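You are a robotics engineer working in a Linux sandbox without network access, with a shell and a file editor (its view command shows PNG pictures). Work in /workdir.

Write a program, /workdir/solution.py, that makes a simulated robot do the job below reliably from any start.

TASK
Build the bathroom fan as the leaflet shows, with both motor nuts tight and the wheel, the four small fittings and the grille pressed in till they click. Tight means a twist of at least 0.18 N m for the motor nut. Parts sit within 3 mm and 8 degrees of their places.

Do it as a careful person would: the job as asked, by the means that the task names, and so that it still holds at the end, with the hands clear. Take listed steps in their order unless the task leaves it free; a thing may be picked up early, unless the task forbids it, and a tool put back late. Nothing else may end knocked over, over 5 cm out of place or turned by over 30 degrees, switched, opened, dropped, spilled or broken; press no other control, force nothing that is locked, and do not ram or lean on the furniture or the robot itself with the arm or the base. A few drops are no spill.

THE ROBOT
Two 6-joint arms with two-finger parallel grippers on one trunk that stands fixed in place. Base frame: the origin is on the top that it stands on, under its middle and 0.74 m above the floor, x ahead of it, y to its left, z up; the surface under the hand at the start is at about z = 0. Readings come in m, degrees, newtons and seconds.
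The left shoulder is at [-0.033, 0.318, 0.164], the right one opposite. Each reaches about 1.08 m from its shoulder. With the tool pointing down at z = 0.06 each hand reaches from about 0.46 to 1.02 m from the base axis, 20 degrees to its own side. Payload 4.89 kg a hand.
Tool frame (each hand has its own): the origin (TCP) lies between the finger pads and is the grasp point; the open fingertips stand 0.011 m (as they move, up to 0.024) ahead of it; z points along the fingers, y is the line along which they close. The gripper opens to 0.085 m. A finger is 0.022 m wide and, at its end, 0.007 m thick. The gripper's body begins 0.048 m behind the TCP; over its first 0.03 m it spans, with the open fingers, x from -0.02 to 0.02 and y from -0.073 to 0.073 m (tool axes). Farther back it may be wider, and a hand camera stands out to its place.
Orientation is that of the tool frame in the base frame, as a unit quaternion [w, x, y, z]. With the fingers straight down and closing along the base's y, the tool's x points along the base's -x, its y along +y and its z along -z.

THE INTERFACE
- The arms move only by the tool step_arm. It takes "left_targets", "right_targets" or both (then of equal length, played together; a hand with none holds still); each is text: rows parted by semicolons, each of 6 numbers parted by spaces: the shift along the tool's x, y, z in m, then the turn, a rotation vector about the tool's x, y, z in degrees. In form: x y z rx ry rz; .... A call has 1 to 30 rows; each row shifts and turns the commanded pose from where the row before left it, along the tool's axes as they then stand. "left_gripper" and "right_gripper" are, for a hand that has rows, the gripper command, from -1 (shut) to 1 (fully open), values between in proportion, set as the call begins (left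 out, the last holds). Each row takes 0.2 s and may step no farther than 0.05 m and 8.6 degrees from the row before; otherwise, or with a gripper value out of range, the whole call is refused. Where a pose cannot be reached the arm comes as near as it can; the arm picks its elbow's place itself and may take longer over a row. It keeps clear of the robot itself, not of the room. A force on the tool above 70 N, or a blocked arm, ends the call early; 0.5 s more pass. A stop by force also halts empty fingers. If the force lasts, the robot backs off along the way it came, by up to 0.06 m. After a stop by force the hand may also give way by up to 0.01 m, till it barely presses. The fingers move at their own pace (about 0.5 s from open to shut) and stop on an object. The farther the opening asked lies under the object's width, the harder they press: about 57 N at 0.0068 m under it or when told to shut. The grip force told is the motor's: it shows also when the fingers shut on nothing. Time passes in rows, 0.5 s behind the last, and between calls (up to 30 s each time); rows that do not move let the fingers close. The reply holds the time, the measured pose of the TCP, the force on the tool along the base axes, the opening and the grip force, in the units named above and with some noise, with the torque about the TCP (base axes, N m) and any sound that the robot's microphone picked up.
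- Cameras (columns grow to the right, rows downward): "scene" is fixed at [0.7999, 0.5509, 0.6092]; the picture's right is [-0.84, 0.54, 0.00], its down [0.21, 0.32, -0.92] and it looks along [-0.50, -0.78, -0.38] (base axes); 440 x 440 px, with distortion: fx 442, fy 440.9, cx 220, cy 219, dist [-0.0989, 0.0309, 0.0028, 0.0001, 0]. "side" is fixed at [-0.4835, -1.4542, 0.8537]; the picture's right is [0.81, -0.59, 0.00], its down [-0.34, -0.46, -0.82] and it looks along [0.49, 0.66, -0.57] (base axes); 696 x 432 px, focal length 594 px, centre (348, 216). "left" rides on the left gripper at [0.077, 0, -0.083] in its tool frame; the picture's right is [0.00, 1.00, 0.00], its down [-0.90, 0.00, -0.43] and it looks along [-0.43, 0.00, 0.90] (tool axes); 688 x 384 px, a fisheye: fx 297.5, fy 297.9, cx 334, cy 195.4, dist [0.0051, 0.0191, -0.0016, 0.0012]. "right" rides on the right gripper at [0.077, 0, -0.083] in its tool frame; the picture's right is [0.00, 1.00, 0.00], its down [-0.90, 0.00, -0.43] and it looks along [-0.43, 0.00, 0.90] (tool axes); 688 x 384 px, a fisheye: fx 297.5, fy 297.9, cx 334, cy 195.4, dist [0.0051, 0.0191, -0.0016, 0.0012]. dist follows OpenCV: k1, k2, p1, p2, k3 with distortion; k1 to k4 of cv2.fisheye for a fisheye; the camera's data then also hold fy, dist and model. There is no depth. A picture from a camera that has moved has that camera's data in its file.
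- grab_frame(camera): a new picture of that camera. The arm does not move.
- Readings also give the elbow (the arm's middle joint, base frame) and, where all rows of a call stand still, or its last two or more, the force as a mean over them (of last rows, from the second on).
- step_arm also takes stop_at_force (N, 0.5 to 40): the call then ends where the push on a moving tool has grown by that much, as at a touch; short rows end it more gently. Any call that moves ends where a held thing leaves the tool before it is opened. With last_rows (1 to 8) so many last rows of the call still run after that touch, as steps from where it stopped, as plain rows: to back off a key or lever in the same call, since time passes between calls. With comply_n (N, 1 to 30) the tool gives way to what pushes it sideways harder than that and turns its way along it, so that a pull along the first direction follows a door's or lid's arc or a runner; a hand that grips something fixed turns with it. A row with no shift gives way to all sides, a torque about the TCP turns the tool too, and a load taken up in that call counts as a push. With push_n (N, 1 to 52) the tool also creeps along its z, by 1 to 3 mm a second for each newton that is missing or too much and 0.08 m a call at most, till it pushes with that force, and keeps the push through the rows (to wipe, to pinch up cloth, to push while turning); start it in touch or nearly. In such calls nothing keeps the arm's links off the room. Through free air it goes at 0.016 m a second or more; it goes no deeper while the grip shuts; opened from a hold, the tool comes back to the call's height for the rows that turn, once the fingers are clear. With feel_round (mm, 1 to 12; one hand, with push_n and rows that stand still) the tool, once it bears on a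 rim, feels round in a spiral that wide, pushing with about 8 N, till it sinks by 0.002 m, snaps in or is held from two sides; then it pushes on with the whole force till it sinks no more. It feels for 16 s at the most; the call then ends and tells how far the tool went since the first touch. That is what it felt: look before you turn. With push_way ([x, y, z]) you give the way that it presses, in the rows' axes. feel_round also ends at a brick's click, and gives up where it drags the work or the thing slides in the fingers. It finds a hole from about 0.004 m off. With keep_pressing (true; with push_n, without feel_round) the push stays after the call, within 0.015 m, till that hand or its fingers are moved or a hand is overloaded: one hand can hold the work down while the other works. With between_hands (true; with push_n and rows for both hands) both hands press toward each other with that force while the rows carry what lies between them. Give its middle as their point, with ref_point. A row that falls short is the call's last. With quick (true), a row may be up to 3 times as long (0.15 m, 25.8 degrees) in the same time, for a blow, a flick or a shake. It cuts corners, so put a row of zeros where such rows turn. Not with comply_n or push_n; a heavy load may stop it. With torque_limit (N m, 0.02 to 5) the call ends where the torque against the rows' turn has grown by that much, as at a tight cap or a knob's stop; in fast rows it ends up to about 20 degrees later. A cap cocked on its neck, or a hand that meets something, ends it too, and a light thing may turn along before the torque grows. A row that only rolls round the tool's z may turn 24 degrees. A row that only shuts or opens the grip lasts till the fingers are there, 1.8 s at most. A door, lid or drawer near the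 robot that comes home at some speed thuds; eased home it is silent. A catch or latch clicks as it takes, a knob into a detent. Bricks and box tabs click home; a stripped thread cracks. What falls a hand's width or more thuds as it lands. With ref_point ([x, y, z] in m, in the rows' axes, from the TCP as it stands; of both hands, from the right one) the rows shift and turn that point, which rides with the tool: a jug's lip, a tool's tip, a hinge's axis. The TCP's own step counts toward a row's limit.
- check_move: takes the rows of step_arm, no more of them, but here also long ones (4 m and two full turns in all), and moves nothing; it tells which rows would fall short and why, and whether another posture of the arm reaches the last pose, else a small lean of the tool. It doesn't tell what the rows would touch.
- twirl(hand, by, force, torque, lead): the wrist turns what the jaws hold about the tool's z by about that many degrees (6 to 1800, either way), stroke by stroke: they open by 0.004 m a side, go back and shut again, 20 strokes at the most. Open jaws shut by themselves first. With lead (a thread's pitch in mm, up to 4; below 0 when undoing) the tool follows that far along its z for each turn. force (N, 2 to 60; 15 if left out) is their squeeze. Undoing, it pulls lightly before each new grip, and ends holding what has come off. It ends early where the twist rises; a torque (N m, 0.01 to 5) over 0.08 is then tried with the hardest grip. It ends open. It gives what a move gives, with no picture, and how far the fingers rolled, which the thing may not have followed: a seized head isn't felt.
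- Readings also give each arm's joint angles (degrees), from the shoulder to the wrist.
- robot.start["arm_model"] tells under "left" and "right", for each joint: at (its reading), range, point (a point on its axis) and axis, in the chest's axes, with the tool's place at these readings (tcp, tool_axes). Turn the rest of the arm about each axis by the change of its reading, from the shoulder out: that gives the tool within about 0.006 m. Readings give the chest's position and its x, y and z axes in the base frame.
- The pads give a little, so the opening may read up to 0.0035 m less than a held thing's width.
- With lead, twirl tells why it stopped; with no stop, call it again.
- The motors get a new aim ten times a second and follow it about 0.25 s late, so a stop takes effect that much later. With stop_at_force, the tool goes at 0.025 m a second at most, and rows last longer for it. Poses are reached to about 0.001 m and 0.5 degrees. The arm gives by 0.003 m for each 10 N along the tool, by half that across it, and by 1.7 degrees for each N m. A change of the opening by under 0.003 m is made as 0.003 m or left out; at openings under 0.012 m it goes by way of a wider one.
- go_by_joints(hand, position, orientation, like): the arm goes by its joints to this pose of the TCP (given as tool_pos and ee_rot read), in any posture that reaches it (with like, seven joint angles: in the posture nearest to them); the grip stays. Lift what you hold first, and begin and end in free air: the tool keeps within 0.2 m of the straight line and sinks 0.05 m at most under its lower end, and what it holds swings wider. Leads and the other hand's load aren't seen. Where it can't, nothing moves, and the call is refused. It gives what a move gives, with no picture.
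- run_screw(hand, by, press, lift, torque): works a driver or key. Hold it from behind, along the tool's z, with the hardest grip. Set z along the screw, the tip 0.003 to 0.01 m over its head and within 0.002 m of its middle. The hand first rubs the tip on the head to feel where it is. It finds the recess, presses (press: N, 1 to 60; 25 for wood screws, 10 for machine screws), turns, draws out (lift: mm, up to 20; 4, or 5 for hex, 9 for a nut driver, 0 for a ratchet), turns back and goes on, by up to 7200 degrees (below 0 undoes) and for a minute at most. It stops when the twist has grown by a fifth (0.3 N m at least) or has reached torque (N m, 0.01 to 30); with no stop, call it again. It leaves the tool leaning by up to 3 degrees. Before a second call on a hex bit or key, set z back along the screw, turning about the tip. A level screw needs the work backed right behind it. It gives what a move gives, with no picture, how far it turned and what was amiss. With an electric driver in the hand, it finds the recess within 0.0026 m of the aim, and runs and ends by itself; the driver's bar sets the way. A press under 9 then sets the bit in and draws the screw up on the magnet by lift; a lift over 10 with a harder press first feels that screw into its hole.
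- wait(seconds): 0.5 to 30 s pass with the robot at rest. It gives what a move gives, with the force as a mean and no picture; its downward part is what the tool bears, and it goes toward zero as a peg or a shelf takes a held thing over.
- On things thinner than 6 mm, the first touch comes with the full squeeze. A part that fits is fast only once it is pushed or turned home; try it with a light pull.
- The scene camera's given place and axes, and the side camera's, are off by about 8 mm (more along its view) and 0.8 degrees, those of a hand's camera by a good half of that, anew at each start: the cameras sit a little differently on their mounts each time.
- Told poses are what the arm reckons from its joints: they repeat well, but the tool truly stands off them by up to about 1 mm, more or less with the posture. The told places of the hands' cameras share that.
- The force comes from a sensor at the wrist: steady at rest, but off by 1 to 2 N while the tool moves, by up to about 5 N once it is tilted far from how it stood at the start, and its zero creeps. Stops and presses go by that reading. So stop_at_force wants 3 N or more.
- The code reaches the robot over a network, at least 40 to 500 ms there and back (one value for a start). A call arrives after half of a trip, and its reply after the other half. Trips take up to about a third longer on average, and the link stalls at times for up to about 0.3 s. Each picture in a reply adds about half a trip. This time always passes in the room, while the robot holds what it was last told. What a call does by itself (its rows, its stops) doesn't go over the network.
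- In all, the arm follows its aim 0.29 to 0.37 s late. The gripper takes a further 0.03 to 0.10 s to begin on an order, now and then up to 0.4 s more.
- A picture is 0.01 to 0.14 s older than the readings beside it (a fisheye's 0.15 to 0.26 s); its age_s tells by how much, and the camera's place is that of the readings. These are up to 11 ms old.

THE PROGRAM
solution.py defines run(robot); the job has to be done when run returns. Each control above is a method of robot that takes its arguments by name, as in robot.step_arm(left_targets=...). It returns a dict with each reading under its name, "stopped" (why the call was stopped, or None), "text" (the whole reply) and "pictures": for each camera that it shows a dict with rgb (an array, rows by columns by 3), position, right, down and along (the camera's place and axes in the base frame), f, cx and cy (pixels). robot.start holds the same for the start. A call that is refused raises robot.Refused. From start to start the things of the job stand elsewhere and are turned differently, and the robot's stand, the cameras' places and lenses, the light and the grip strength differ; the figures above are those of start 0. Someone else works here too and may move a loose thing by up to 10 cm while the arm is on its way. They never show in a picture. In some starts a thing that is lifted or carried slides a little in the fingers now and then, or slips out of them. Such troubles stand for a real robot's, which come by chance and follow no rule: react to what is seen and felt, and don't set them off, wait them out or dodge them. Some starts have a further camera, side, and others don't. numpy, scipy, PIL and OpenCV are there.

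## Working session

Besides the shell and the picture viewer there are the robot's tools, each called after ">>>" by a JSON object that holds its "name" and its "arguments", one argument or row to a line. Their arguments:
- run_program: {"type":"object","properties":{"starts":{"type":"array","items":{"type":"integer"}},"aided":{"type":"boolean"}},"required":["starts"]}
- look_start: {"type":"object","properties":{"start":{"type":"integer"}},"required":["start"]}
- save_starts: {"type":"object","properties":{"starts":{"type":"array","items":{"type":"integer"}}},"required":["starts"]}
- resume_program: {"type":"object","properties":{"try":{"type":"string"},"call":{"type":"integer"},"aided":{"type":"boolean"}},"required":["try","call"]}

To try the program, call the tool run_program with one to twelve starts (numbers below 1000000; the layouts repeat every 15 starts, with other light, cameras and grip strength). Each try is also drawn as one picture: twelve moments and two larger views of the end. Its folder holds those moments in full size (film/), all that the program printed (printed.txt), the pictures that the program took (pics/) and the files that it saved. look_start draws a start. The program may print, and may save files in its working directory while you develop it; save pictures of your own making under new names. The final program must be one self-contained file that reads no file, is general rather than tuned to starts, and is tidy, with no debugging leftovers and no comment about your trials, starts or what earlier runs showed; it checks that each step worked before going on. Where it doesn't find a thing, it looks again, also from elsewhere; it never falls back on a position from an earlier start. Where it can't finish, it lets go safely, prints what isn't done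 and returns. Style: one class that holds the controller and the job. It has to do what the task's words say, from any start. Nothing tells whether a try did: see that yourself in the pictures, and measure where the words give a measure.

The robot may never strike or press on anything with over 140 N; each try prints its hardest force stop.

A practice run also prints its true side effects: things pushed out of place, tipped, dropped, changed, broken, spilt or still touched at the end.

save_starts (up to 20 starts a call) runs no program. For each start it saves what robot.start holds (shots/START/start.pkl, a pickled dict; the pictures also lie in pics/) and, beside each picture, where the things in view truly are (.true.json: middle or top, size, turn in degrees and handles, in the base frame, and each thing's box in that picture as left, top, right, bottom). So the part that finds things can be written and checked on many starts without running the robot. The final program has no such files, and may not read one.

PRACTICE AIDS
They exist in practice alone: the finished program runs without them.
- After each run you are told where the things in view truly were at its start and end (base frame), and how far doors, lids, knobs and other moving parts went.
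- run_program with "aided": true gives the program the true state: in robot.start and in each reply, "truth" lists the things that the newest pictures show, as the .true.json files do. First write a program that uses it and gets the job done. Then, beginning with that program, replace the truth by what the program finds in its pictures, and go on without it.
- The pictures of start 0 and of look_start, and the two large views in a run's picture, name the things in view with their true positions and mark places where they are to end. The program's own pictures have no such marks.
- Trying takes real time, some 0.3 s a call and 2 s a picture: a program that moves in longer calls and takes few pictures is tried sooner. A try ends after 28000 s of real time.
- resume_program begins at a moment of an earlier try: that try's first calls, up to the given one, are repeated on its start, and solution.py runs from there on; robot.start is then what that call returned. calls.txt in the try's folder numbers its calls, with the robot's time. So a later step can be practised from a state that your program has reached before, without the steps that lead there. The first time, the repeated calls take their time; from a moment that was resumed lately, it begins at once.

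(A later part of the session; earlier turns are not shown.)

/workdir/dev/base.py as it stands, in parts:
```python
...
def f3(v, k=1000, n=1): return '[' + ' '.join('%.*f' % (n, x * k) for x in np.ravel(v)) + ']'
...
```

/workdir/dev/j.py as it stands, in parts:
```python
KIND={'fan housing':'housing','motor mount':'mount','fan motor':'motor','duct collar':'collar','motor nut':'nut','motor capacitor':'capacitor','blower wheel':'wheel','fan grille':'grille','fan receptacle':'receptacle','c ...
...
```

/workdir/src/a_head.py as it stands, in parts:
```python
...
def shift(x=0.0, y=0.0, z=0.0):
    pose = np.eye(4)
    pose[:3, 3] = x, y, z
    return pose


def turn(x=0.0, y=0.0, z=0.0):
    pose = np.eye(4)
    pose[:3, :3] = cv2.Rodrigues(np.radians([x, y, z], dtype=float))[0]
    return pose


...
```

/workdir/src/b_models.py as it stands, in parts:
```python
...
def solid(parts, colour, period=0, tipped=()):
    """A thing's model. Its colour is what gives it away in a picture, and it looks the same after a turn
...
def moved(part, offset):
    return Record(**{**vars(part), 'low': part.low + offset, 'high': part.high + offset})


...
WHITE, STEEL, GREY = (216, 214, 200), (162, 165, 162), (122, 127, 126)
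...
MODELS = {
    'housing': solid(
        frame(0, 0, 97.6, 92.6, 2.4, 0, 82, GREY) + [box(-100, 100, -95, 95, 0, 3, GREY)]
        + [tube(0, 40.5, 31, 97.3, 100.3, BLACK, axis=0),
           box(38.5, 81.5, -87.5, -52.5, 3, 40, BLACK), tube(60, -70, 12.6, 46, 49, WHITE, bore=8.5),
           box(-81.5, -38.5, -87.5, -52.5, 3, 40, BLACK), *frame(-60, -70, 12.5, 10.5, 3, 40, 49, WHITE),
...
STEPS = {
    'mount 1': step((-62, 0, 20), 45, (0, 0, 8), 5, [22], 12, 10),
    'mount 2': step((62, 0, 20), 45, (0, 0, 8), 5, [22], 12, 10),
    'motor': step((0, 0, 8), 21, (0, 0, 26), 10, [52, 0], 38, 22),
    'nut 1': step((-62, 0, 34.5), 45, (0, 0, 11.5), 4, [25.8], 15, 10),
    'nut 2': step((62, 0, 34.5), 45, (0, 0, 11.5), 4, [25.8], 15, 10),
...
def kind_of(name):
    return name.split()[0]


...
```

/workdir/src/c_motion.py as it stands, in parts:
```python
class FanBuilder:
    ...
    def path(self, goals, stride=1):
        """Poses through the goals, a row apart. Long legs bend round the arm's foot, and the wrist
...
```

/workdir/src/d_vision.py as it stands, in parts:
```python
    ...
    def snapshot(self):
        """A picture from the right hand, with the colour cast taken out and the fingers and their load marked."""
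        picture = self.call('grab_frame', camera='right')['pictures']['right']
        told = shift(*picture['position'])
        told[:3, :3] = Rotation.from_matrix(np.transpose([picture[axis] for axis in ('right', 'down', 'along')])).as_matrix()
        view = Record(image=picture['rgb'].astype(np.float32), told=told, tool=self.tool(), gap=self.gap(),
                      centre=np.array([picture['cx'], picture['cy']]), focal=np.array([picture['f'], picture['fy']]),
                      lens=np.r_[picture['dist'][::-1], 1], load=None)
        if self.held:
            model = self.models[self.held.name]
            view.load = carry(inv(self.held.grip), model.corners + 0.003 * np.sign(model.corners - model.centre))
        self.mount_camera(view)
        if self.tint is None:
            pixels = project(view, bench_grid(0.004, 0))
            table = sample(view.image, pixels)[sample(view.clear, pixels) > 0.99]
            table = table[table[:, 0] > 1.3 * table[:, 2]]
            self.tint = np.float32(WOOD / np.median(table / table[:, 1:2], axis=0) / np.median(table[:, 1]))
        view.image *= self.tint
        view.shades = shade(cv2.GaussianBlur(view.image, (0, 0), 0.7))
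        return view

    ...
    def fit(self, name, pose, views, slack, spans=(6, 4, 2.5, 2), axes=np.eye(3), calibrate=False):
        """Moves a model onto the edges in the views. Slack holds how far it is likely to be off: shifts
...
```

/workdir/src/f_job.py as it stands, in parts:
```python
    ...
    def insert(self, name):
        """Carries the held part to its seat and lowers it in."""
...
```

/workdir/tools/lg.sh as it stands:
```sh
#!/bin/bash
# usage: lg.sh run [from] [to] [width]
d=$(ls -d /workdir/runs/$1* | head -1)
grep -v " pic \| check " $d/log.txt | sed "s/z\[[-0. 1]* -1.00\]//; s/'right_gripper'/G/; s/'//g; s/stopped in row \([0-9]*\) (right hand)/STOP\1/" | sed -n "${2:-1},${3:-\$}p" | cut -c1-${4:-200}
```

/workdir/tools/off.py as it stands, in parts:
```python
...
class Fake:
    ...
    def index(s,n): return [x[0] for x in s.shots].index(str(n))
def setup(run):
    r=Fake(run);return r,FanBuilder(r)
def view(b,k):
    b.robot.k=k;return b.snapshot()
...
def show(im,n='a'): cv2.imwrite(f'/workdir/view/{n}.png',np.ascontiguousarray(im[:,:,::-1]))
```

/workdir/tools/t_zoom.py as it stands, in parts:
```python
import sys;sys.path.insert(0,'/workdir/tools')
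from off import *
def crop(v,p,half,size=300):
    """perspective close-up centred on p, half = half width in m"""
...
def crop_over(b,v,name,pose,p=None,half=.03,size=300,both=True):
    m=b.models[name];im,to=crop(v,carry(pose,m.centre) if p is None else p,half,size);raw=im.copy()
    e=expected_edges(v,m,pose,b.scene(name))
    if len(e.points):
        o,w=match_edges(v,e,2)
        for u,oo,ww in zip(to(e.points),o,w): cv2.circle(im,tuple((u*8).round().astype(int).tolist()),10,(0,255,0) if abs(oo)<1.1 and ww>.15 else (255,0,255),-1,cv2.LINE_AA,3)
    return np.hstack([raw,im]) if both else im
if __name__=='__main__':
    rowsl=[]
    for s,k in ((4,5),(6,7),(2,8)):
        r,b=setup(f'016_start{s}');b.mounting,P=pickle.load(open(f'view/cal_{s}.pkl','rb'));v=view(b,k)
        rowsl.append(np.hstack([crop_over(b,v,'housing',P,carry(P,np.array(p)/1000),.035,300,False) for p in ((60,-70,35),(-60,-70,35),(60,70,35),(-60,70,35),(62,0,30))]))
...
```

```bash
cd /workdir && n=$(tools/lg.sh 018_start0 | grep -n "^427 " | cut -d: -f1); tools/lg.sh 018_start0 $n $((n+30)) 170; grep "^418 \|^421 " runs/018_start0/log.txt | cut -c150-; echo; n=$(tools/lg.sh 018_start7 | grep -n "===== nut 1" | cut -d: -f1); tools/lg.sh 018_start7 $((n+25)) $((n+100)) 190
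```

```text
427 t606 R twirl {by: 1800, lead: 1.0, torque: 0.25} [344.4 -502.7 75.6] yaw -16.1  F [0.5 -0.9 -1.3] Tz -0.03 g 0.0/46 fingers rolled: 0.0 strokes: 0 stopped: the jaws a
   >> nut 1 TROUBLE it does not come tight 0 
428 t607 R x2  [344.4 -502.7 128.1] yaw -16.2  F [0.4 -0.5 -1.9] Tz -0.02 g 0.0/45
430 t608 R x1  [344.4 -502.7 128.0] yaw -16.1  F [0.7 -0.6 -1.7] Tz -0.02 g 0.0/46
431 t610 R x6 {G: 1.0} [376.2 -494.7 138.6] yaw 13.9 z[-0.26 -0.06 -0.96] F [-0.5 -2.2 -1.1] Tz -0.09 g 85.1/0
434 t611 R x1  [376.1 -494.7 138.6] yaw 13.7 z[-0.26 -0.06 -0.96] F [-0.6 -1.5 -1.0] Tz -0.07 g 85.1/0
435 t614 R x11 {G: 1.0} [358.0 -532.7 138.3] yaw -66.3 z[-0.10 0.24 -0.97] F [0.0 -1.5 -0.9] Tz -0.04 g 85.1/0
439 t616 R x1  [358.1 -532.6 138.3] yaw -66.3 z[-0.10 0.24 -0.97] F [-0.1 -1.5 -1.0] Tz -0.05 g 85.1/0
440 t618 R x5 {G: -0.111} [339.2 -490.6 115.7] yaw -90.0  F [0.2 -0.4 -0.9] Tz -0.01 g 37.6/0
441 t619 R x1  [339.3 -490.6 115.8] yaw -90.0  F [0.0 -0.5 -1.0] Tz -0.02 g 37.6/0
442 t620 R x1  [338.7 -491.5 115.4] yaw -90.0  F [0.1 -0.1 -0.8] Tz 0.00 g 37.6/0
443 t621 R x1  [338.7 -491.3 115.3] yaw -90.0  F [0.6 -0.5 -0.9] Tz -0.01 g 37.6/0
   >> nut 1 0.8405 [338.7 -491.2 41.5] tilt 0 yaw 180.0 | err [-1.3 -0.2 -2.5] tilt 0 yaw 146.0
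447 t622 R x1 {G: -0.111} [338.8 -491.2 115.3] yaw -90.0  F [0.5 -0.4 -0.6] Tz -0.01 g 37.6/0
448 t625 R x2 {stop_at_force: 7} [338.5 -491.0 65.1] yaw -90.0  F [0.9 -1.0 -0.4] Tz -0.01 g 37.6/0
449 t627 R x1 {G: -0.581} [338.9 -491.1 65.4] yaw -90.0  F [0.7 -1.1 -0.3] Tz -0.01 g 25.9/56
450 t628 R x2  [338.4 -490.4 135.3] yaw -89.8  F [0.9 -0.9 -12.8] Tz 0.06 g 25.9/56
   >> load 0 [338.2 -490.4 111.3] tilt 0 yaw -179.8 slid [-0.1 0.0 -0.1] | err [0.2 -0.4 -1.7] tilt 25 yaw 148.0
453 t629 R x1  [338.7 -490.8 136.0] yaw -89.8  F [1.3 -1.9 -13.6] Tz 0.10 g 25.9/56
454 t631 R x4  [344.8 -501.4 136.3] yaw -72.0  F [-0.3 -0.5 -11.5] Tz -0.08 g 25.6/56
   >> load 0.005046 [344.8 -501.3 112.2] tilt 0 yaw -162.0 slid [0.2 -0.0 0.1] | err [0.8 -1.3 -1.8] tilt 26 yaw 165.0
   >> housing 0.04996 [350.4 -569.4 41.0] tilt 0 yaw -85.9 | err [-8.6 -12.4 -42.0] tilt 26 yaw -76.0
457 t632 R x1  [344.7 -501.5 136.4] yaw -72.1  F [-0.5 -0.5 -11.6] Tz -0.08 g 25.6/55
458 t636 R x16  [374.2 -545.0 148.8] yaw 42.0 z[-0.20 -0.18 -0.96] F [1.0 -1.2 -13.7] Tz -0.27 g 25.6/54
461 t638 R x1  [374.2 -545.0 148.7] yaw 42.0 z[-0.20 -0.18 -0.96] F [0.4 -0.9 -13.8] Tz -0.22 g 25.6/54
462 t641 R x13  [342.6 -562.1 192.1] yaw -47.3  F [0.3 0.2 -16.4] Tz -0.04 g 25.3/53
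465 t642 R x1  [342.5 -562.0 192.1] yaw -47.4  F [0.7 -0.4 -16.3] Tz -0.01 g 25.3/53
466 t645 R x12  [321.8 -603.4 138.4] yaw -126.7 z[0.21 0.26 -0.94] F [2.9 -1.1 -9.7] Tz 0.22 g 25.3/53
469 t646 R x1  [321.8 -603.4 138.3] yaw -126.7 z[0.21 0.26 -0.94] F [2.6 -0.9 -10.1] Tz 0.19 g 25.3/53
470 t648 R x10  [325.8 -590.4 147.4] yaw -150.8 z[0.23 0.12 -0.97] F [1.4 -0.8 -1.3] Tz 0.05 g 17.6/0 STOP4: the held thing left the tool; the commanded pose is now the m
   >> nut 1 TROUBLE it has left the fingers 0 
0 g 25.3/53 the right tool went since the first touch: [-0.0002, 0.0004, -0.0004]
gers rolled: 720.0 strokes: 5 stopped: the grip shut on nothing

   >> nut 1 0.739 [288.9 -119.6 4.2] tilt 9 yaw 131.7 | err [0.9 0.4 -3.8] tilt 0 yaw -90.0
321 t362 R x2  [289.8 -117.6 129.5] yaw 55.6 z[-0.06 -0.09 -0.99] F [-0.4 0.4 -1.0] Tz 0.00 g 38.1/0
322 t364 R x4 {G: -0.111} [291.3 -116.6 77.7] yaw 41.6 z[-0.11 -0.10 -0.99] F [-0.3 0.3 -0.1] Tz 0.03 g 38.1/0
323 t365 R x1  [291.2 -116.7 77.8] yaw 41.6 z[-0.11 -0.10 -0.99] F [-0.2 0.2 -0.4] Tz 0.03 g 38.1/0
324 t366 R x1  [292.6 -117.2 77.7] yaw 41.6 z[-0.12 -0.11 -0.99] F [-0.5 0.7 -0.2] Tz 0.03 g 38.1/0
325 t366 R x1  [292.6 -117.3 77.7] yaw 41.6 z[-0.12 -0.11 -0.99] F [-0.5 0.7 -0.2] Tz 0.04 g 38.1/0
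   >> nut 1 0.7796 [290.2 -118.2 1.3] tilt 3 yaw 125.4 | err [2.2 1.8 -6.7] tilt 0 yaw -90.0
329 t369 R x2 {G: -0.111} [291.3 -117.7 76.2] yaw 35.6 z[-0.05 -0.03 -1.00] F [0.1 0.0 -0.3] Tz 0.00 g 38.1/0
330 t372 R x2 {stop_at_force: 7} [291.1 -118.0 25.6] yaw 35.6 z[-0.05 -0.03 -1.00] F [-0.4 0.0 0.2] Tz 0.01 g 38.1/0
331 t374 R x1 {G: -0.581} [291.1 -118.0 25.7] yaw 35.6 z[-0.05 -0.03 -1.00] F [-0.5 0.0 0.2] Tz 0.01 g 25.7/58
332 t375 R x3  [291.0 -117.4 137.9] yaw 35.6 z[-0.05 -0.03 -1.00] F [-0.3 0.1 -0.8] Tz 0.00 g 25.7/59
   >> load 0.5557 [291.6 -116.9 113.3] tilt 3 yaw 125.6 slid [-2.2 -0.0 0.4] | err [3.6 3.1 -6.7] tilt 0 yaw -91.0
335 t376 R x1  [291.1 -117.3 137.8] yaw 35.6 z[-0.05 -0.03 -1.00] F [-0.3 0.2 -0.8] Tz 0.01 g 25.7/59
336 t379 R x13  [365.7 -526.6 137.4] yaw -58.3  F [-0.5 0.0 -1.4] Tz -0.01 g 25.7/57
   >> load 0.6254 [366.7 -528.2 112.5] tilt 0 yaw 31.7 slid [0.2 0.0 0.4] | err [2.7 -4.2 -6.5] tilt 3 yaw 170.0
   >> housing 0.8201 [367.1 -595.4 41.0] tilt 0 yaw -88.5 | err [-0.9 0.6 0.0] tilt 0 yaw -88.0
338 t383 R x2 {stop_at_force: 7} [365.5 -527.3 83.7] yaw -58.2  F [0.0 0.3 -0.6] Tz 0.01 g 25.7/57
   >> load 0.6599 [366.9 -529.4 58.3] tilt 0 yaw 31.8 slid [-0.7 0.0 0.4] | err [2.9 -4.4 -7.7] tilt 3 yaw 170.0
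   >> housing 0.7495 [366.9 -595.6 41.0] tilt 0 yaw -88.5 | err [-1.1 0.4 0.0] tilt 0 yaw -88.0
340 t384 R x1  [364.9 -526.6 84.0] yaw -58.3  F [-0.6 -0.2 -0.6] Tz 0.01 g 25.7/57
341 t385 R x1  [363.8 -526.9 83.3] yaw -58.7  F [-0.3 -0.3 -0.6] Tz 0.02 g 25.7/57
342 t386 R x1 {stop_at_force: 5} [363.9 -527.3 71.1] yaw -58.7  F [-0.7 -0.7 0.3] Tz 0.02 g 25.2/56 STOP1: TOUCH
   >> left 0.003749 
343 t450 R twirl {by: 1800, lead: 1.0, torque: 0.25} [363.9 -527.5 67.9] yaw -198.9  F [-0.6 0.2 -0.6] Tz 0.02 g 38.1/0 fingers rolled: 1040.0 strokes: 7
344 t451 R x1  [365.3 -528.4 68.1] yaw -198.9  F [-0.6 -0.1 0.0] Tz 0.02 g 38.1/0
345 t452 R x1  [364.9 -529.2 68.1] yaw -198.9  F [-0.6 0.5 0.2] Tz 0.02 g 38.1/0
346 t513 R twirl {by: 1800, lead: 1.0, torque: 0.25} [362.9 -527.9 65.2] yaw -199.1  F [-0.6 0.0 0.1] Tz 0.01 g 38.1/0 fingers rolled: 900.0 strokes: 6
347 t514 R x1  [364.6 -528.9 66.4] yaw -199.0  F [-0.6 0.6 -0.8] Tz 0.02 g 38.1/0
348 t515 R x1  [365.9 -529.2 66.3] yaw -199.0  F [-0.5 0.4 -0.5] Tz 0.02 g 38.1/0
349 t516 R x1  [364.7 -528.6 66.2] yaw -199.1  F [-0.6 0.7 -0.7] Tz 0.02 g 38.1/0
350 t560 R twirl {by: 1800, lead: 1.0, torque: 0.25} [362.0 -527.9 66.0] yaw -38.3  F [-0.4 0.3 -0.6] Tz 0.01 g 38.1/0 fingers rolled: 361.0 strokes: 5 stopped: the twist at the wrist rose t
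351 t562 R x2  [365.0 -529.5 82.0] yaw -38.3  F [-1.1 0.7 -0.7] Tz 0.02 g 38.1/0
352 t563 R x1 {G: -0.765} [365.0 -529.5 82.0] yaw -38.3  F [-0.8 0.5 -1.0] Tz 0.02 g 10.0/0
353 t564 R x1 {stop_at_force: 5} [365.0 -529.1 73.8] yaw -38.3  F [-0.3 -0.1 1.0] Tz 0.02 g 10.0/0 STOP1: TOUCH
   >> touch -0.0001952 
354 t566 R x5 {push_n: 15, push_way: [-0.005, 0.0039, 1.0]} [365.0 -529.1 73.8] yaw -38.3  F [-3.8 3.1 15.3] Tz 0.01 g 10.0/0
   >> pressed -0.0001952 
355 t567 R x2  [365.1 -529.1 124.2] yaw -38.3  F [-0.6 0.4 -0.9] Tz 0.00 g 10.0/0
   >> nut 1 seated 0.6211 [363.3 -528.4 42.0] tilt 0 yaw -88.5 | err [1.3 -0.4 0.0] tilt 0 yaw 6.0
===== nut 2 cpu 65
359 t569 R x1  [365.1 -529.1 128.9] yaw -38.3  F [-0.7 0.3 -0.7] Tz 0.02 g 10.0/0
360 t574 R x21 {G: -0.111} [185.7 -258.6 81.5] yaw -252.4 z[0.39 -0.68 -0.62] F [0.6 -0.7 -1.0] Tz 0.10 g 38.1/0
361 t575 R x1  [185.8 -258.7 81.7] yaw -252.2 z[0.39 -0.68 -0.62] F [0.9 -0.6 -0.7] Tz 0.06 g 38.1/0
362 t576 R x1  [183.8 -260.0 80.9] yaw -251.8 z[0.40 -0.68 -0.62] F [0.5 -0.2 -1.3] Tz 0.07 g 38.1/0
363 t576 R x1  [184.2 -259.1 81.7] yaw -251.8 z[0.40 -0.68 -0.62] F [0.6 -0.1 -1.4] Tz 0.06 g 38.1/0
   >> nut 2 0.7633 [189.4 -276.2 7.6] tilt 0 yaw 180.0 | err [-0.6 1.8 -2.4] tilt 30 yaw 24.0
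367 t579 R x2  [184.2 -259.3 131.9] yaw -251.9 z[0.40 -0.68 -0.62] F [0.5 -0.6 -2.0] Tz 0.08 g 38.1/0
368 t583 R x16 {G: -0.111} [213.1 -276.6 80.0] yaw 0.2 z[-0.34 -0.00 -0.94] F [-0.8 0.9 0.9] Tz 0.06 g 38.1/0
   >> nut 2 0.7853 [192.2 -277.9 3.6] tilt 28 yaw -94.5 | err [2.2 0.1 -6.4] tilt 30 yaw 24.0
372 t586 R x2  [230.9 -276.1 131.1] yaw 0.2 z[-0.34 -0.00 -0.94] F [-0.6 1.0 -0.3] Tz 0.05 g 38.1/0
373 t588 R x6 {G: -0.111} [194.7 -257.9 80.6] yaw 22.4 z[-0.07 -0.28 -0.96] F [0.1 0.4 -0.3] Tz 0.05 g 38.1/0
374 t589 R x1  [195.3 -258.2 79.9] yaw 22.4 z[-0.07 -0.28 -0.96] F [-0.5 0.9 -0.5] Tz 0.08 g 38.1/0
   >> nut 2 0.7523 [192.1 -277.9 5.4] tilt 29 yaw -94.1 | err [2.1 0.1 -4.6] tilt 30 yaw 24.0
378 t591 R x1 {G: -0.111} [194.5 -257.8 82.2] yaw 22.7 z[-0.06 -0.28 -0.96] F [-0.4 0.6 -0.8] Tz 0.06 g 38.1/0
379 t594 R x2 {stop_at_force: 7} [190.8 -271.7 34.6] yaw 22.9 z[-0.06 -0.29 -0.96] F [-0.2 0.8 0.1] Tz 0.07 g 38.1/0
380 t595 R x1 {G: -0.581} [190.8 -271.8 34.6] yaw 22.9 z[-0.06 -0.29 -0.96] F [0.2 1.0 0.4] Tz 0.06 g 26.0/58
381 t597 R x3  [199.5 -238.6 146.4] yaw 22.8 z[-0.06 -0.28 -0.96] F [0.3 0.5 -0.6] Tz 0.03 g 17.7/0 STOP3: the held thing left the tool; the commanded pose is now the measured one
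   >> nut 2 TROUBLE it has left the fingers 0 
382 t598 R x1  [199.5 -238.5 146.3] yaw 23.0 z[-0.06 -0.28 -0.96] F [0.2 0.2 -0.6] Tz 0.02 g 18.0/0
384 t598 R x1  [199.5 -238.5 146.3] yaw 23.0 z[-0.06 -0.28 -0.96] F [0.1 0.2 -0.6] Tz 0.04 g 18.0/0
385 t601 R x9 {G: 1.0} [203.7 -206.1 139.0] yaw 82.6 z[-0.03 -0.25 -0.97] F [-0.2 0.0 -0.8] Tz 0.06 g 85.2/0
388 t602 R x1  [203.7 -206.1 139.0] yaw 82.5 z[-0.03 -0.25 -0.97] F [-0.3 0.0 -0.9] Tz 0.06 g 85.2/0
389 t605 R x11 {G: 1.0} [231.5 -236.3 138.7] yaw 2.2 z[-0.26 -0.01 -0.97] F [-0.7 0.7 -0.2] Tz 0.01 g 85.2/0
393 t607 R x1  [231.4 -236.3 138.7] yaw 2.3 z[-0.26 -0.01 -0.97] F [-1.0 0.5 0.1] Tz 0.01 g 85.2/0
394 t609 R x8 {G: -0.111} [105.0 -208.1 72.1] yaw 11.0 z[-0.83 -0.16 -0.53] F [-0.6 1.3 1.2] Tz 0.16 g 37.6/0
   >> nut 2 0.6775 [88.2 -214.6 12.9] tilt 90 yaw -90.9 | err [3.2 -0.6 -0.1] tilt 90 yaw -90.0
397 t611 R x2  [105.2 -207.5 127.0] yaw 10.9 z[-0.83 -0.16 -0.54] F [-0.7 1.3 0.7] Tz 0.16 g 37.6/0
398 t614 R x11 {G: 1.0} [89.3 -176.6 130.6] yaw 81.0 z[-0.04 -0.26 -0.96] F [0.8 -0.1 -0.9] Tz 0.01 g 85.2/0
   >> nut 2 0.5144 
   >> nut 2 TROUBLE it is no longer there 0 
400 t615 R x1  [89.2 -176.6 130.6] yaw 80.9 z[-0.04 -0.26 -0.96] F [0.7 0.0 -0.9] Tz 0.01 g 85.2/0
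402 t616 R x1  [89.2 -176.6 130.6] yaw 80.9 z[-0.04 -0.26 -0.96] F [0.7 -0.2 -1.0] Tz 0.01 g 85.2/0
403 t618 R x5 {G: 1.0} [76.2 -146.4 139.0] yaw -246.7 z[0.10 -0.24 -0.97] F [0.1 -0.9 -1.2] Tz 0.06 g 85.2/0
406 t619 R x1  [76.2 -146.5 139.0] yaw -246.9 z[0.10 -0.24 -0.97] F [-0.1 -0.8 -1.1] Tz 0.07 g 85.2/0
407 t622 R x11 {G: 1.0} [116.1 -158.7 139.1] yaw 32.9 z[-0.22 -0.14 -0.97] F [-0.8 1.2 -0.6] Tz 0.07 g 85.2/0
418 t625 R x1  [116.1 -158.7 139.0] yaw 32.9 z[-0.22 -0.14 -0.97] F [-1.0 1.2 -0.5] Tz 0.08 g 85.2/0
```

```bash
cd /workdir && cat > tools/z.py <<'EOF'
"""close-ups: python3 tools/z.py KIND half size cols RUN:shot ... (or RUN for the nearest ones)"""
import sys;sys.path.insert(0,'/workdir/tools')
from t_zoom import *
_c={}
def load(run,n):
    if run not in _c: _c[run]=setup(run)
    r,b=_c[run];k=r.index(n);st=r.shots[k][2].get('state')
    last=[s[2]['state'] for s in r.shots if 'state' in s[2]][-1]
    b.mounting=last['mounting'];b.tint=last['tint'];b.held=None;b.where=dict(st['where']);b.models['housing']=MODELS['housing']
    for name in st['fitted']:
        b.models['housing']=solid(b.models['housing'].parts+[moved(p,STEPS[name].seat[:3,3]) for p in b.models[name].parts],GREY,360)
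    return b,view(b,k),r.shots[k][2]
def near(run,kind,dmax=.2):
    if run not in _c: _c[run]=setup(run)
    r,b=_c[run];out=[]
    for n,p,rep in r.shots:
        for t in rep.get('truth',[]):
            d=norm(np.subtract(t['centre'],p['position']))
            if KIND.get(t['name'])==kind and d<dmax: out.append((n,d,t))
    return out
def label(im,s): cv2.putText(im,s,(3,12),0,.42,(0,0,0),3);cv2.putText(im,s,(3,12),0,.42,(255,255,255),1);return im
def sheet(ims,cols):
    ims=ims+[ims[0]*0]*(-len(ims)%cols);return np.vstack([np.hstack(ims[i:i+cols]) for i in range(0,len(ims),cols)])
if __name__=='__main__':
    kind,half,size,cols=sys.argv[1],float(sys.argv[2])/1000,int(sys.argv[3]),int(sys.argv[4]);ims=[]
    for a in sys.argv[5:]:
        run,_,ns=a.partition(':')
        c=near(run,kind,.5 if ns else .17)
        if ns: c=[min([x for x in c if x[0]==n],key=lambda x:x[1]) for n in ns.split(',')]
        else: print(run,[(n,round(d,2)) for n,d,t in c]);continue
        for n,d,t in c:
            b,v,rep=load(run,n);ims.append(label(crop(v,np.array(t['centre']),half,size)[0],f"{n} d{d*1000:.0f} t{t.get('tilt',0):.0f} y{t['yaw']:.0f}"))
    if ims: show(sheet(ims,cols))
EOF
python3 tools/z.py nut 25 250 5 018_start0 018_start7
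```

```text
018_start0 [('377', np.float64(0.13)), ('408', np.float64(0.13)), ('412', np.float64(0.13)), ('414', np.float64(0.13)), ('451', np.float64(0.13)), ('455', np.float64(0.13)), ('459', np.float64(0.13)), ('463', np.float64(0.13)), ('467', np.float64(0.13))]
018_start7 [('44', np.float64(0.17)), ('229', np.float64(0.17)), ('293', np.float64(0.13)), ('333', np.float64(0.12)), ('337', np.float64(0.12)), ('339', np.float64(0.12))]
```

```bash
cd /workdir && sed -i 's/round(d,2)) for/round(float(d),2)) for/' tools/z.py && grep " pic " runs/018_start0/log.txt | awk '$1>360 && $1<450 {printf "%s ",$1}'; echo; grep " pic " runs/018_start7/log.txt | awk '$1>280 && $1<400 {printf "%s ",$1}'; python3 tools/z.py nut 22 300 4 018_start0:369,377,391,395,408,414,444 018_start7:326,333,356,364,369
```

```text
361 369 377 391 395 401 408 412 414 432 436 444 
281 286 293 304 308 313 318 326 333 337 339 356 364 369 375 386 390 395 399 
```

View /workdir/view/a.png

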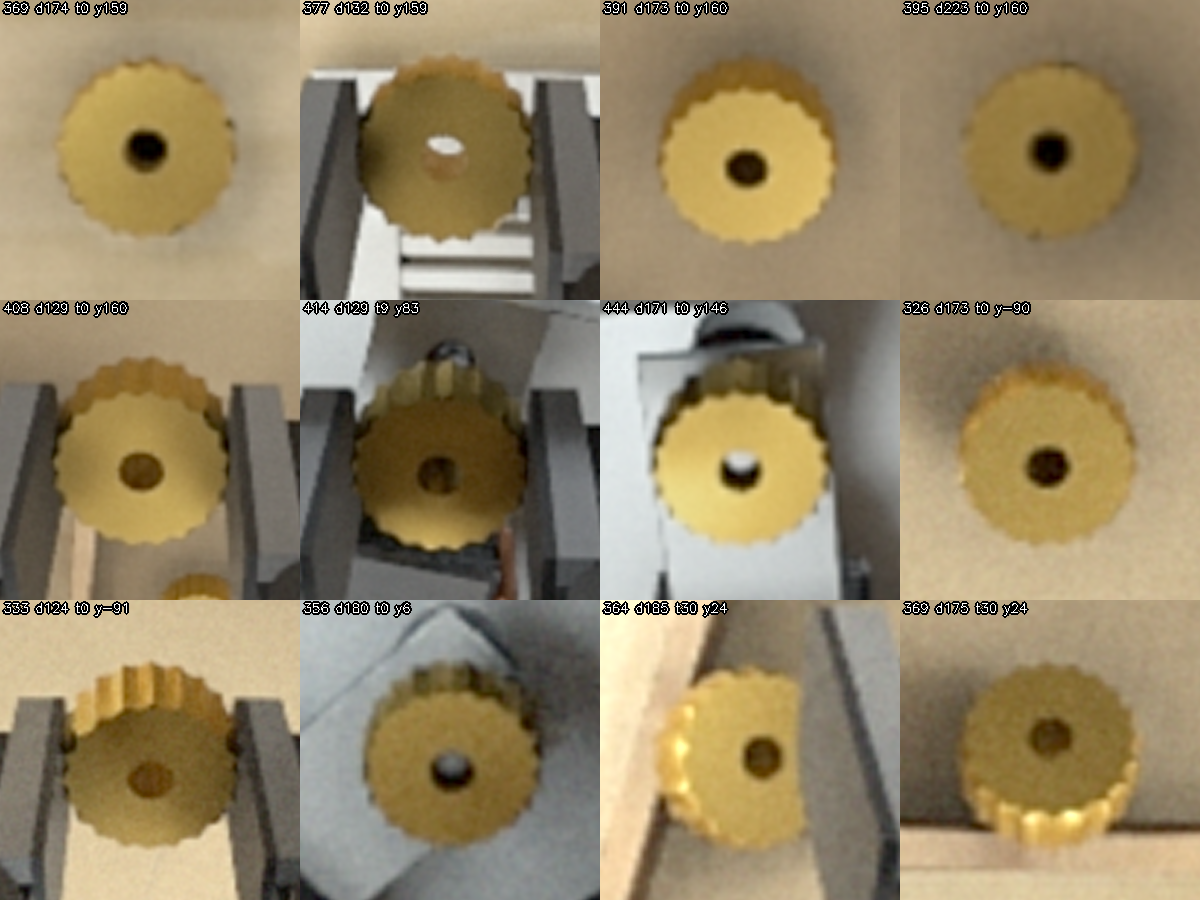

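```bash
cd /workdir && python3 tools/z.py nut 22 300 4 018_start7:386,390,395,399,405,409,375,308
```

```text
Traceback (most recent call last):
  File "/workdir/tools/z.py", line 29, in <module>
    if ns: c=[min([x for x in c if x[0]==n],key=lambda x:x[1]) for n in ns.split(',')]
              ~~~^^^^^^^^^^^^^^^^^^^^^^^^^^^^^^^^^^^^^^^^^^^^^
ValueError: min() iterable argument is empty
```

View /workdir/view/a.png

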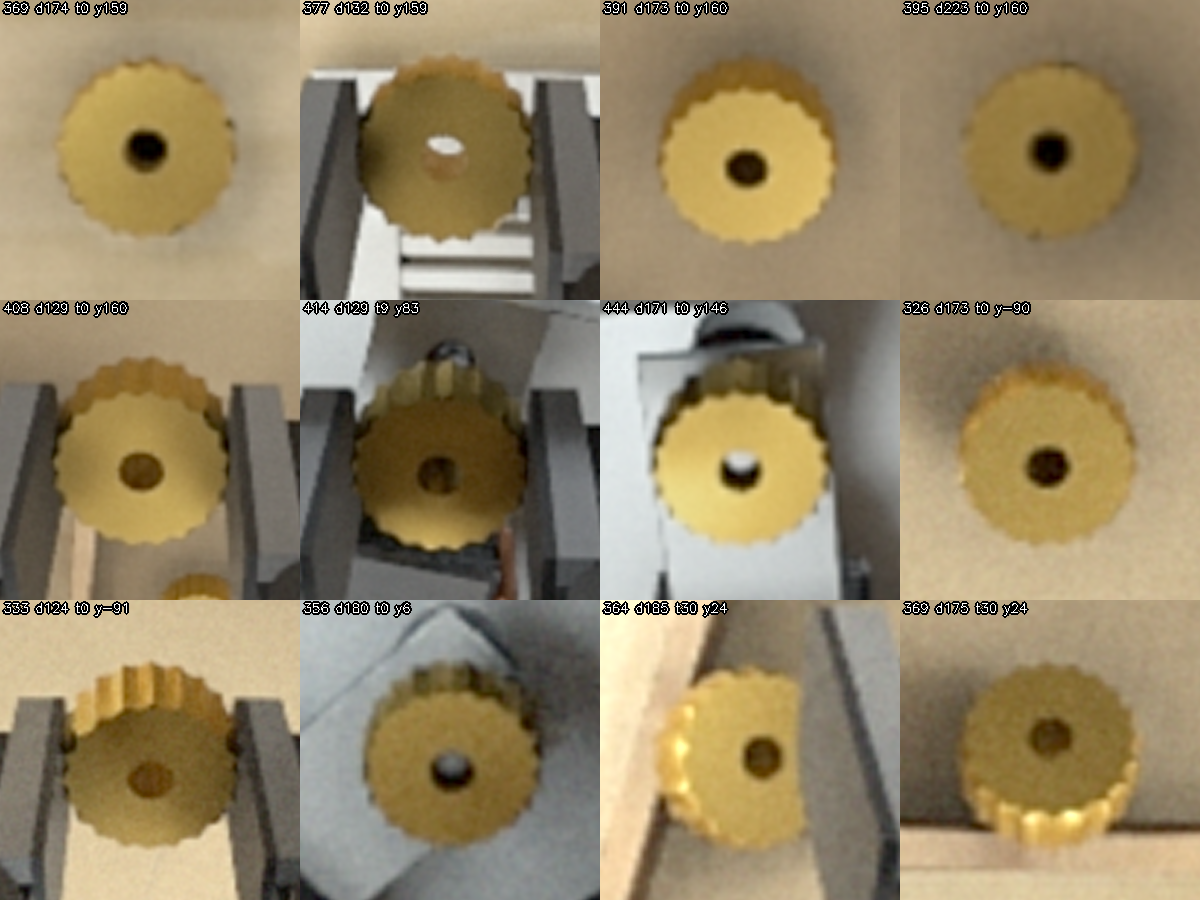

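```bash
cd /workdir && sed -i 's/for n in ns.split(.,.)\]/for n in ns.split(",") if any(x[0]==n for x in c)]/' tools/z.py && python3 tools/z.py nut 22 300 4 018_start7:386,390,395,399
```

```text
(no output)
```

View /workdir/view/a.png

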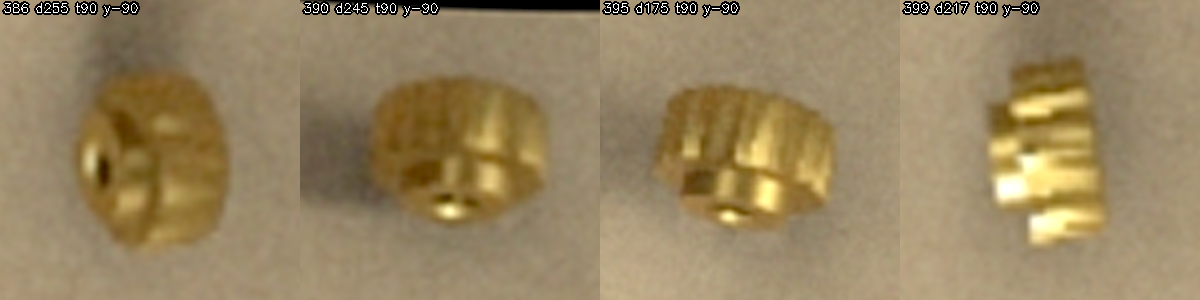

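```bash
cd /workdir && ls runs/018_start0 runs/018_start0/film; sed -n 417,423p runs/018_start0/calls.txt | cut -c1-300; grep -h twirl runs/0{0,1}*/log.txt | cut -c1-260 | head -12
```

```text
runs/018_start0:
calls.txt
film
film.png
log.txt
pics
printed.txt
shots.pkl
solution.py

runs/018_start0/film:
00_0s.png
01_39s.png
02_85s.png
03_123s.png
04_155s.png
05_213s.png
06_265s.png
07_376s.png
08_524s.png
09_774s.png
10_908s.png
11_1050s.png
417 442.5 s step_arm
418 460.0 s step_arm
419 524.1 s twirl
420 525.0 s step_arm
421 595.2 s twirl
422 596.1 s step_arm
423 597.0 s step_arm
49 t193 R twirl {'by': 720, 'lead': 1.0, 'torque': 0.25} [353.5 -626.5 71.4] yaw -86.6 z[-0.02 -0.01 -1.00] F [0.4 -0.5 0.1] Tz 0.01 g 38.1/0 fingers rolled: 720.0 strokes: 6
51 t245 R twirl {'by': 720, 'lead': 1.0, 'torque': 0.25} [352.7 -626.4 68.5] yaw -86.6 z[-0.02 -0.01 -1.00] F [-0.1 0.1 -0.3] Tz 0.01 g 38.1/0 fingers rolled: 720.0 strokes: 6
53 t297 R twirl {'by': 720, 'lead': 1.0, 'torque': 0.25} [352.1 -626.1 66.7] yaw -86.5 z[-0.04 -0.01 -1.00] F [0.0 -1.1 -0.8] Tz 0.00 g 38.1/0 fingers rolled: 720.0 strokes: 6
2 t322 R twirl {'by': 720, 'lead': 1.0, 'torque': 0.25} [351.3 -626.3 66.0] yaw -42.6 z[-0.01 -0.00 -1.00] F [1.0 -0.5 -1.1] Tz 0.02 g 38.1/0 fingers rolled: 121.0 strokes: 4 stopped: the twist at the wrist rose to the torque asked for
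20 t409 R twirl {'by': 1800, 'lead': 1.0, 'torque': 0.25} [344.7 -503.0 67.1] yaw -196.3 z[-0.00 -0.00 -1.00] F [-0.8 -0.8 -1.1] Tz 0.01 g 38.7/0 fingers rolled: 1190.0 strokes: 7
419 t524 R twirl {'by': 1800, 'lead': 1.0, 'torque': 0.25} [344.5 -501.5 67.3] yaw -192.1 z[-0.01 0.01 -1.00] F [0.3 -0.7 -0.5] Tz 0.00 g 38.1/0 fingers rolled: 1020.0 strokes: 7
421 t595 R twirl {'by': 1800, 'lead': 1.0, 'torque': 0.25} [339.5 -497.2 75.1] yaw -16.1 z[0.00 -0.00 -1.00] F [-0.4 -0.9 -1.2] Tz -0.02 g 0.0/46 fingers rolled: 720.0 strokes: 5 stopped: the grip shut on nothing
424 t599 R twirl {'by': 1800, 'lead': 1.0, 'torque': 0.25} [344.4 -502.7 75.6] yaw -16.1 z[0.00 -0.00 -1.00] F [0.5 -0.6 -1.3] Tz -0.03 g 0.0/46 fingers rolled: 0.0 strokes: 0 stopped: the jaws are shut, and hold nothing
425 t602 R twirl {'by': 1800, 'lead': 1.0, 'torque': 0.25} [344.4 -502.7 75.6] yaw -16.1 z[0.00 -0.00 -1.00] F [0.5 -0.9 -1.3] Tz -0.02 g 0.0/45 fingers rolled: 0.0 strokes: 0 stopped: the jaws are shut, and hold nothing
426 t604 R twirl {'by': 1800, 'lead': 1.0, 'torque': 0.25} [344.4 -502.7 75.6] yaw -16.1 z[0.00 -0.00 -1.00] F [0.5 -0.8 -1.5] Tz -0.03 g 0.0/46 fingers rolled: 0.0 strokes: 0 stopped: the jaws are shut, and hold nothing
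427 t606 R twirl {'by': 1800, 'lead': 1.0, 'torque': 0.25} [344.4 -502.7 75.6] yaw -16.1 z[0.00 -0.00 -1.00] F [0.5 -0.9 -1.3] Tz -0.03 g 0.0/46 fingers rolled: 0.0 strokes: 0 stopped: the jaws are shut, and hold nothing
343 t450 R twirl {'by': 1800, 'lead': 1.0, 'torque': 0.25} [363.9 -527.5 67.9] yaw -198.9 z[-0.00 -0.01 -1.00] F [-0.6 0.2 -0.6] Tz 0.02 g 38.1/0 fingers rolled: 1040.0 strokes: 7
```

```bash
cd /workdir && cat > tools/zo.py <<'EOF'
"""overlay close-ups after a fit from the truth: python3 tools/zo.py KIND half size cols RUN:shots"""
import sys;sys.path.insert(0,'/workdir/tools')
from z import *
def truepose(t,kind):
    m=MODELS[kind];return shift(*t['centre'])@turn(z=t['yaw'])@shift(*-m.centre)
if __name__=='__main__':
    kind,half,size,cols=sys.argv[1],float(sys.argv[2])/1000,int(sys.argv[3]),int(sys.argv[4]);ims=[]
    name=kind if kind in STEPS or kind=='housing' else kind+' 1'
    for a in sys.argv[5:]:
        run,_,ns=a.partition(':');c=near(run,kind,.5)
        for n in ns.split(','):
            raw=n.endswith('r');n=n.rstrip('r')
            n,d,t=min([x for x in c if x[0]==n],key=lambda x:x[1]);b,v,rep=load(run,n)
            if name in rep['state']['fitted']: b.models['housing']=MODELS['housing']
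            P0=truepose(t,kind);b.where={k:p for k,p in b.where.items() if kind_of(k)!=kind}
            P,s=b.fit(name,P0,[v],(2,2,.5,0,0,1))
            print(n,'share %.2f'%s,f3(P[:3,3]-P0[:3,3]))
            im=crop_over(b,v,name,P,None,half,size,True)
            ims+=[label(im[:,:size].copy(),n)]*raw+[label(im[:,size:].copy(),n)]
    show(sheet(ims,cols))
EOF
python3 tools/zo.py motor 80 600 2 018_start0:339r,346r
```

```text
339 share 0.79 [-0.6 0.2 0.3]
346 share 0.70 [-1.3 0.2 0.6]
```

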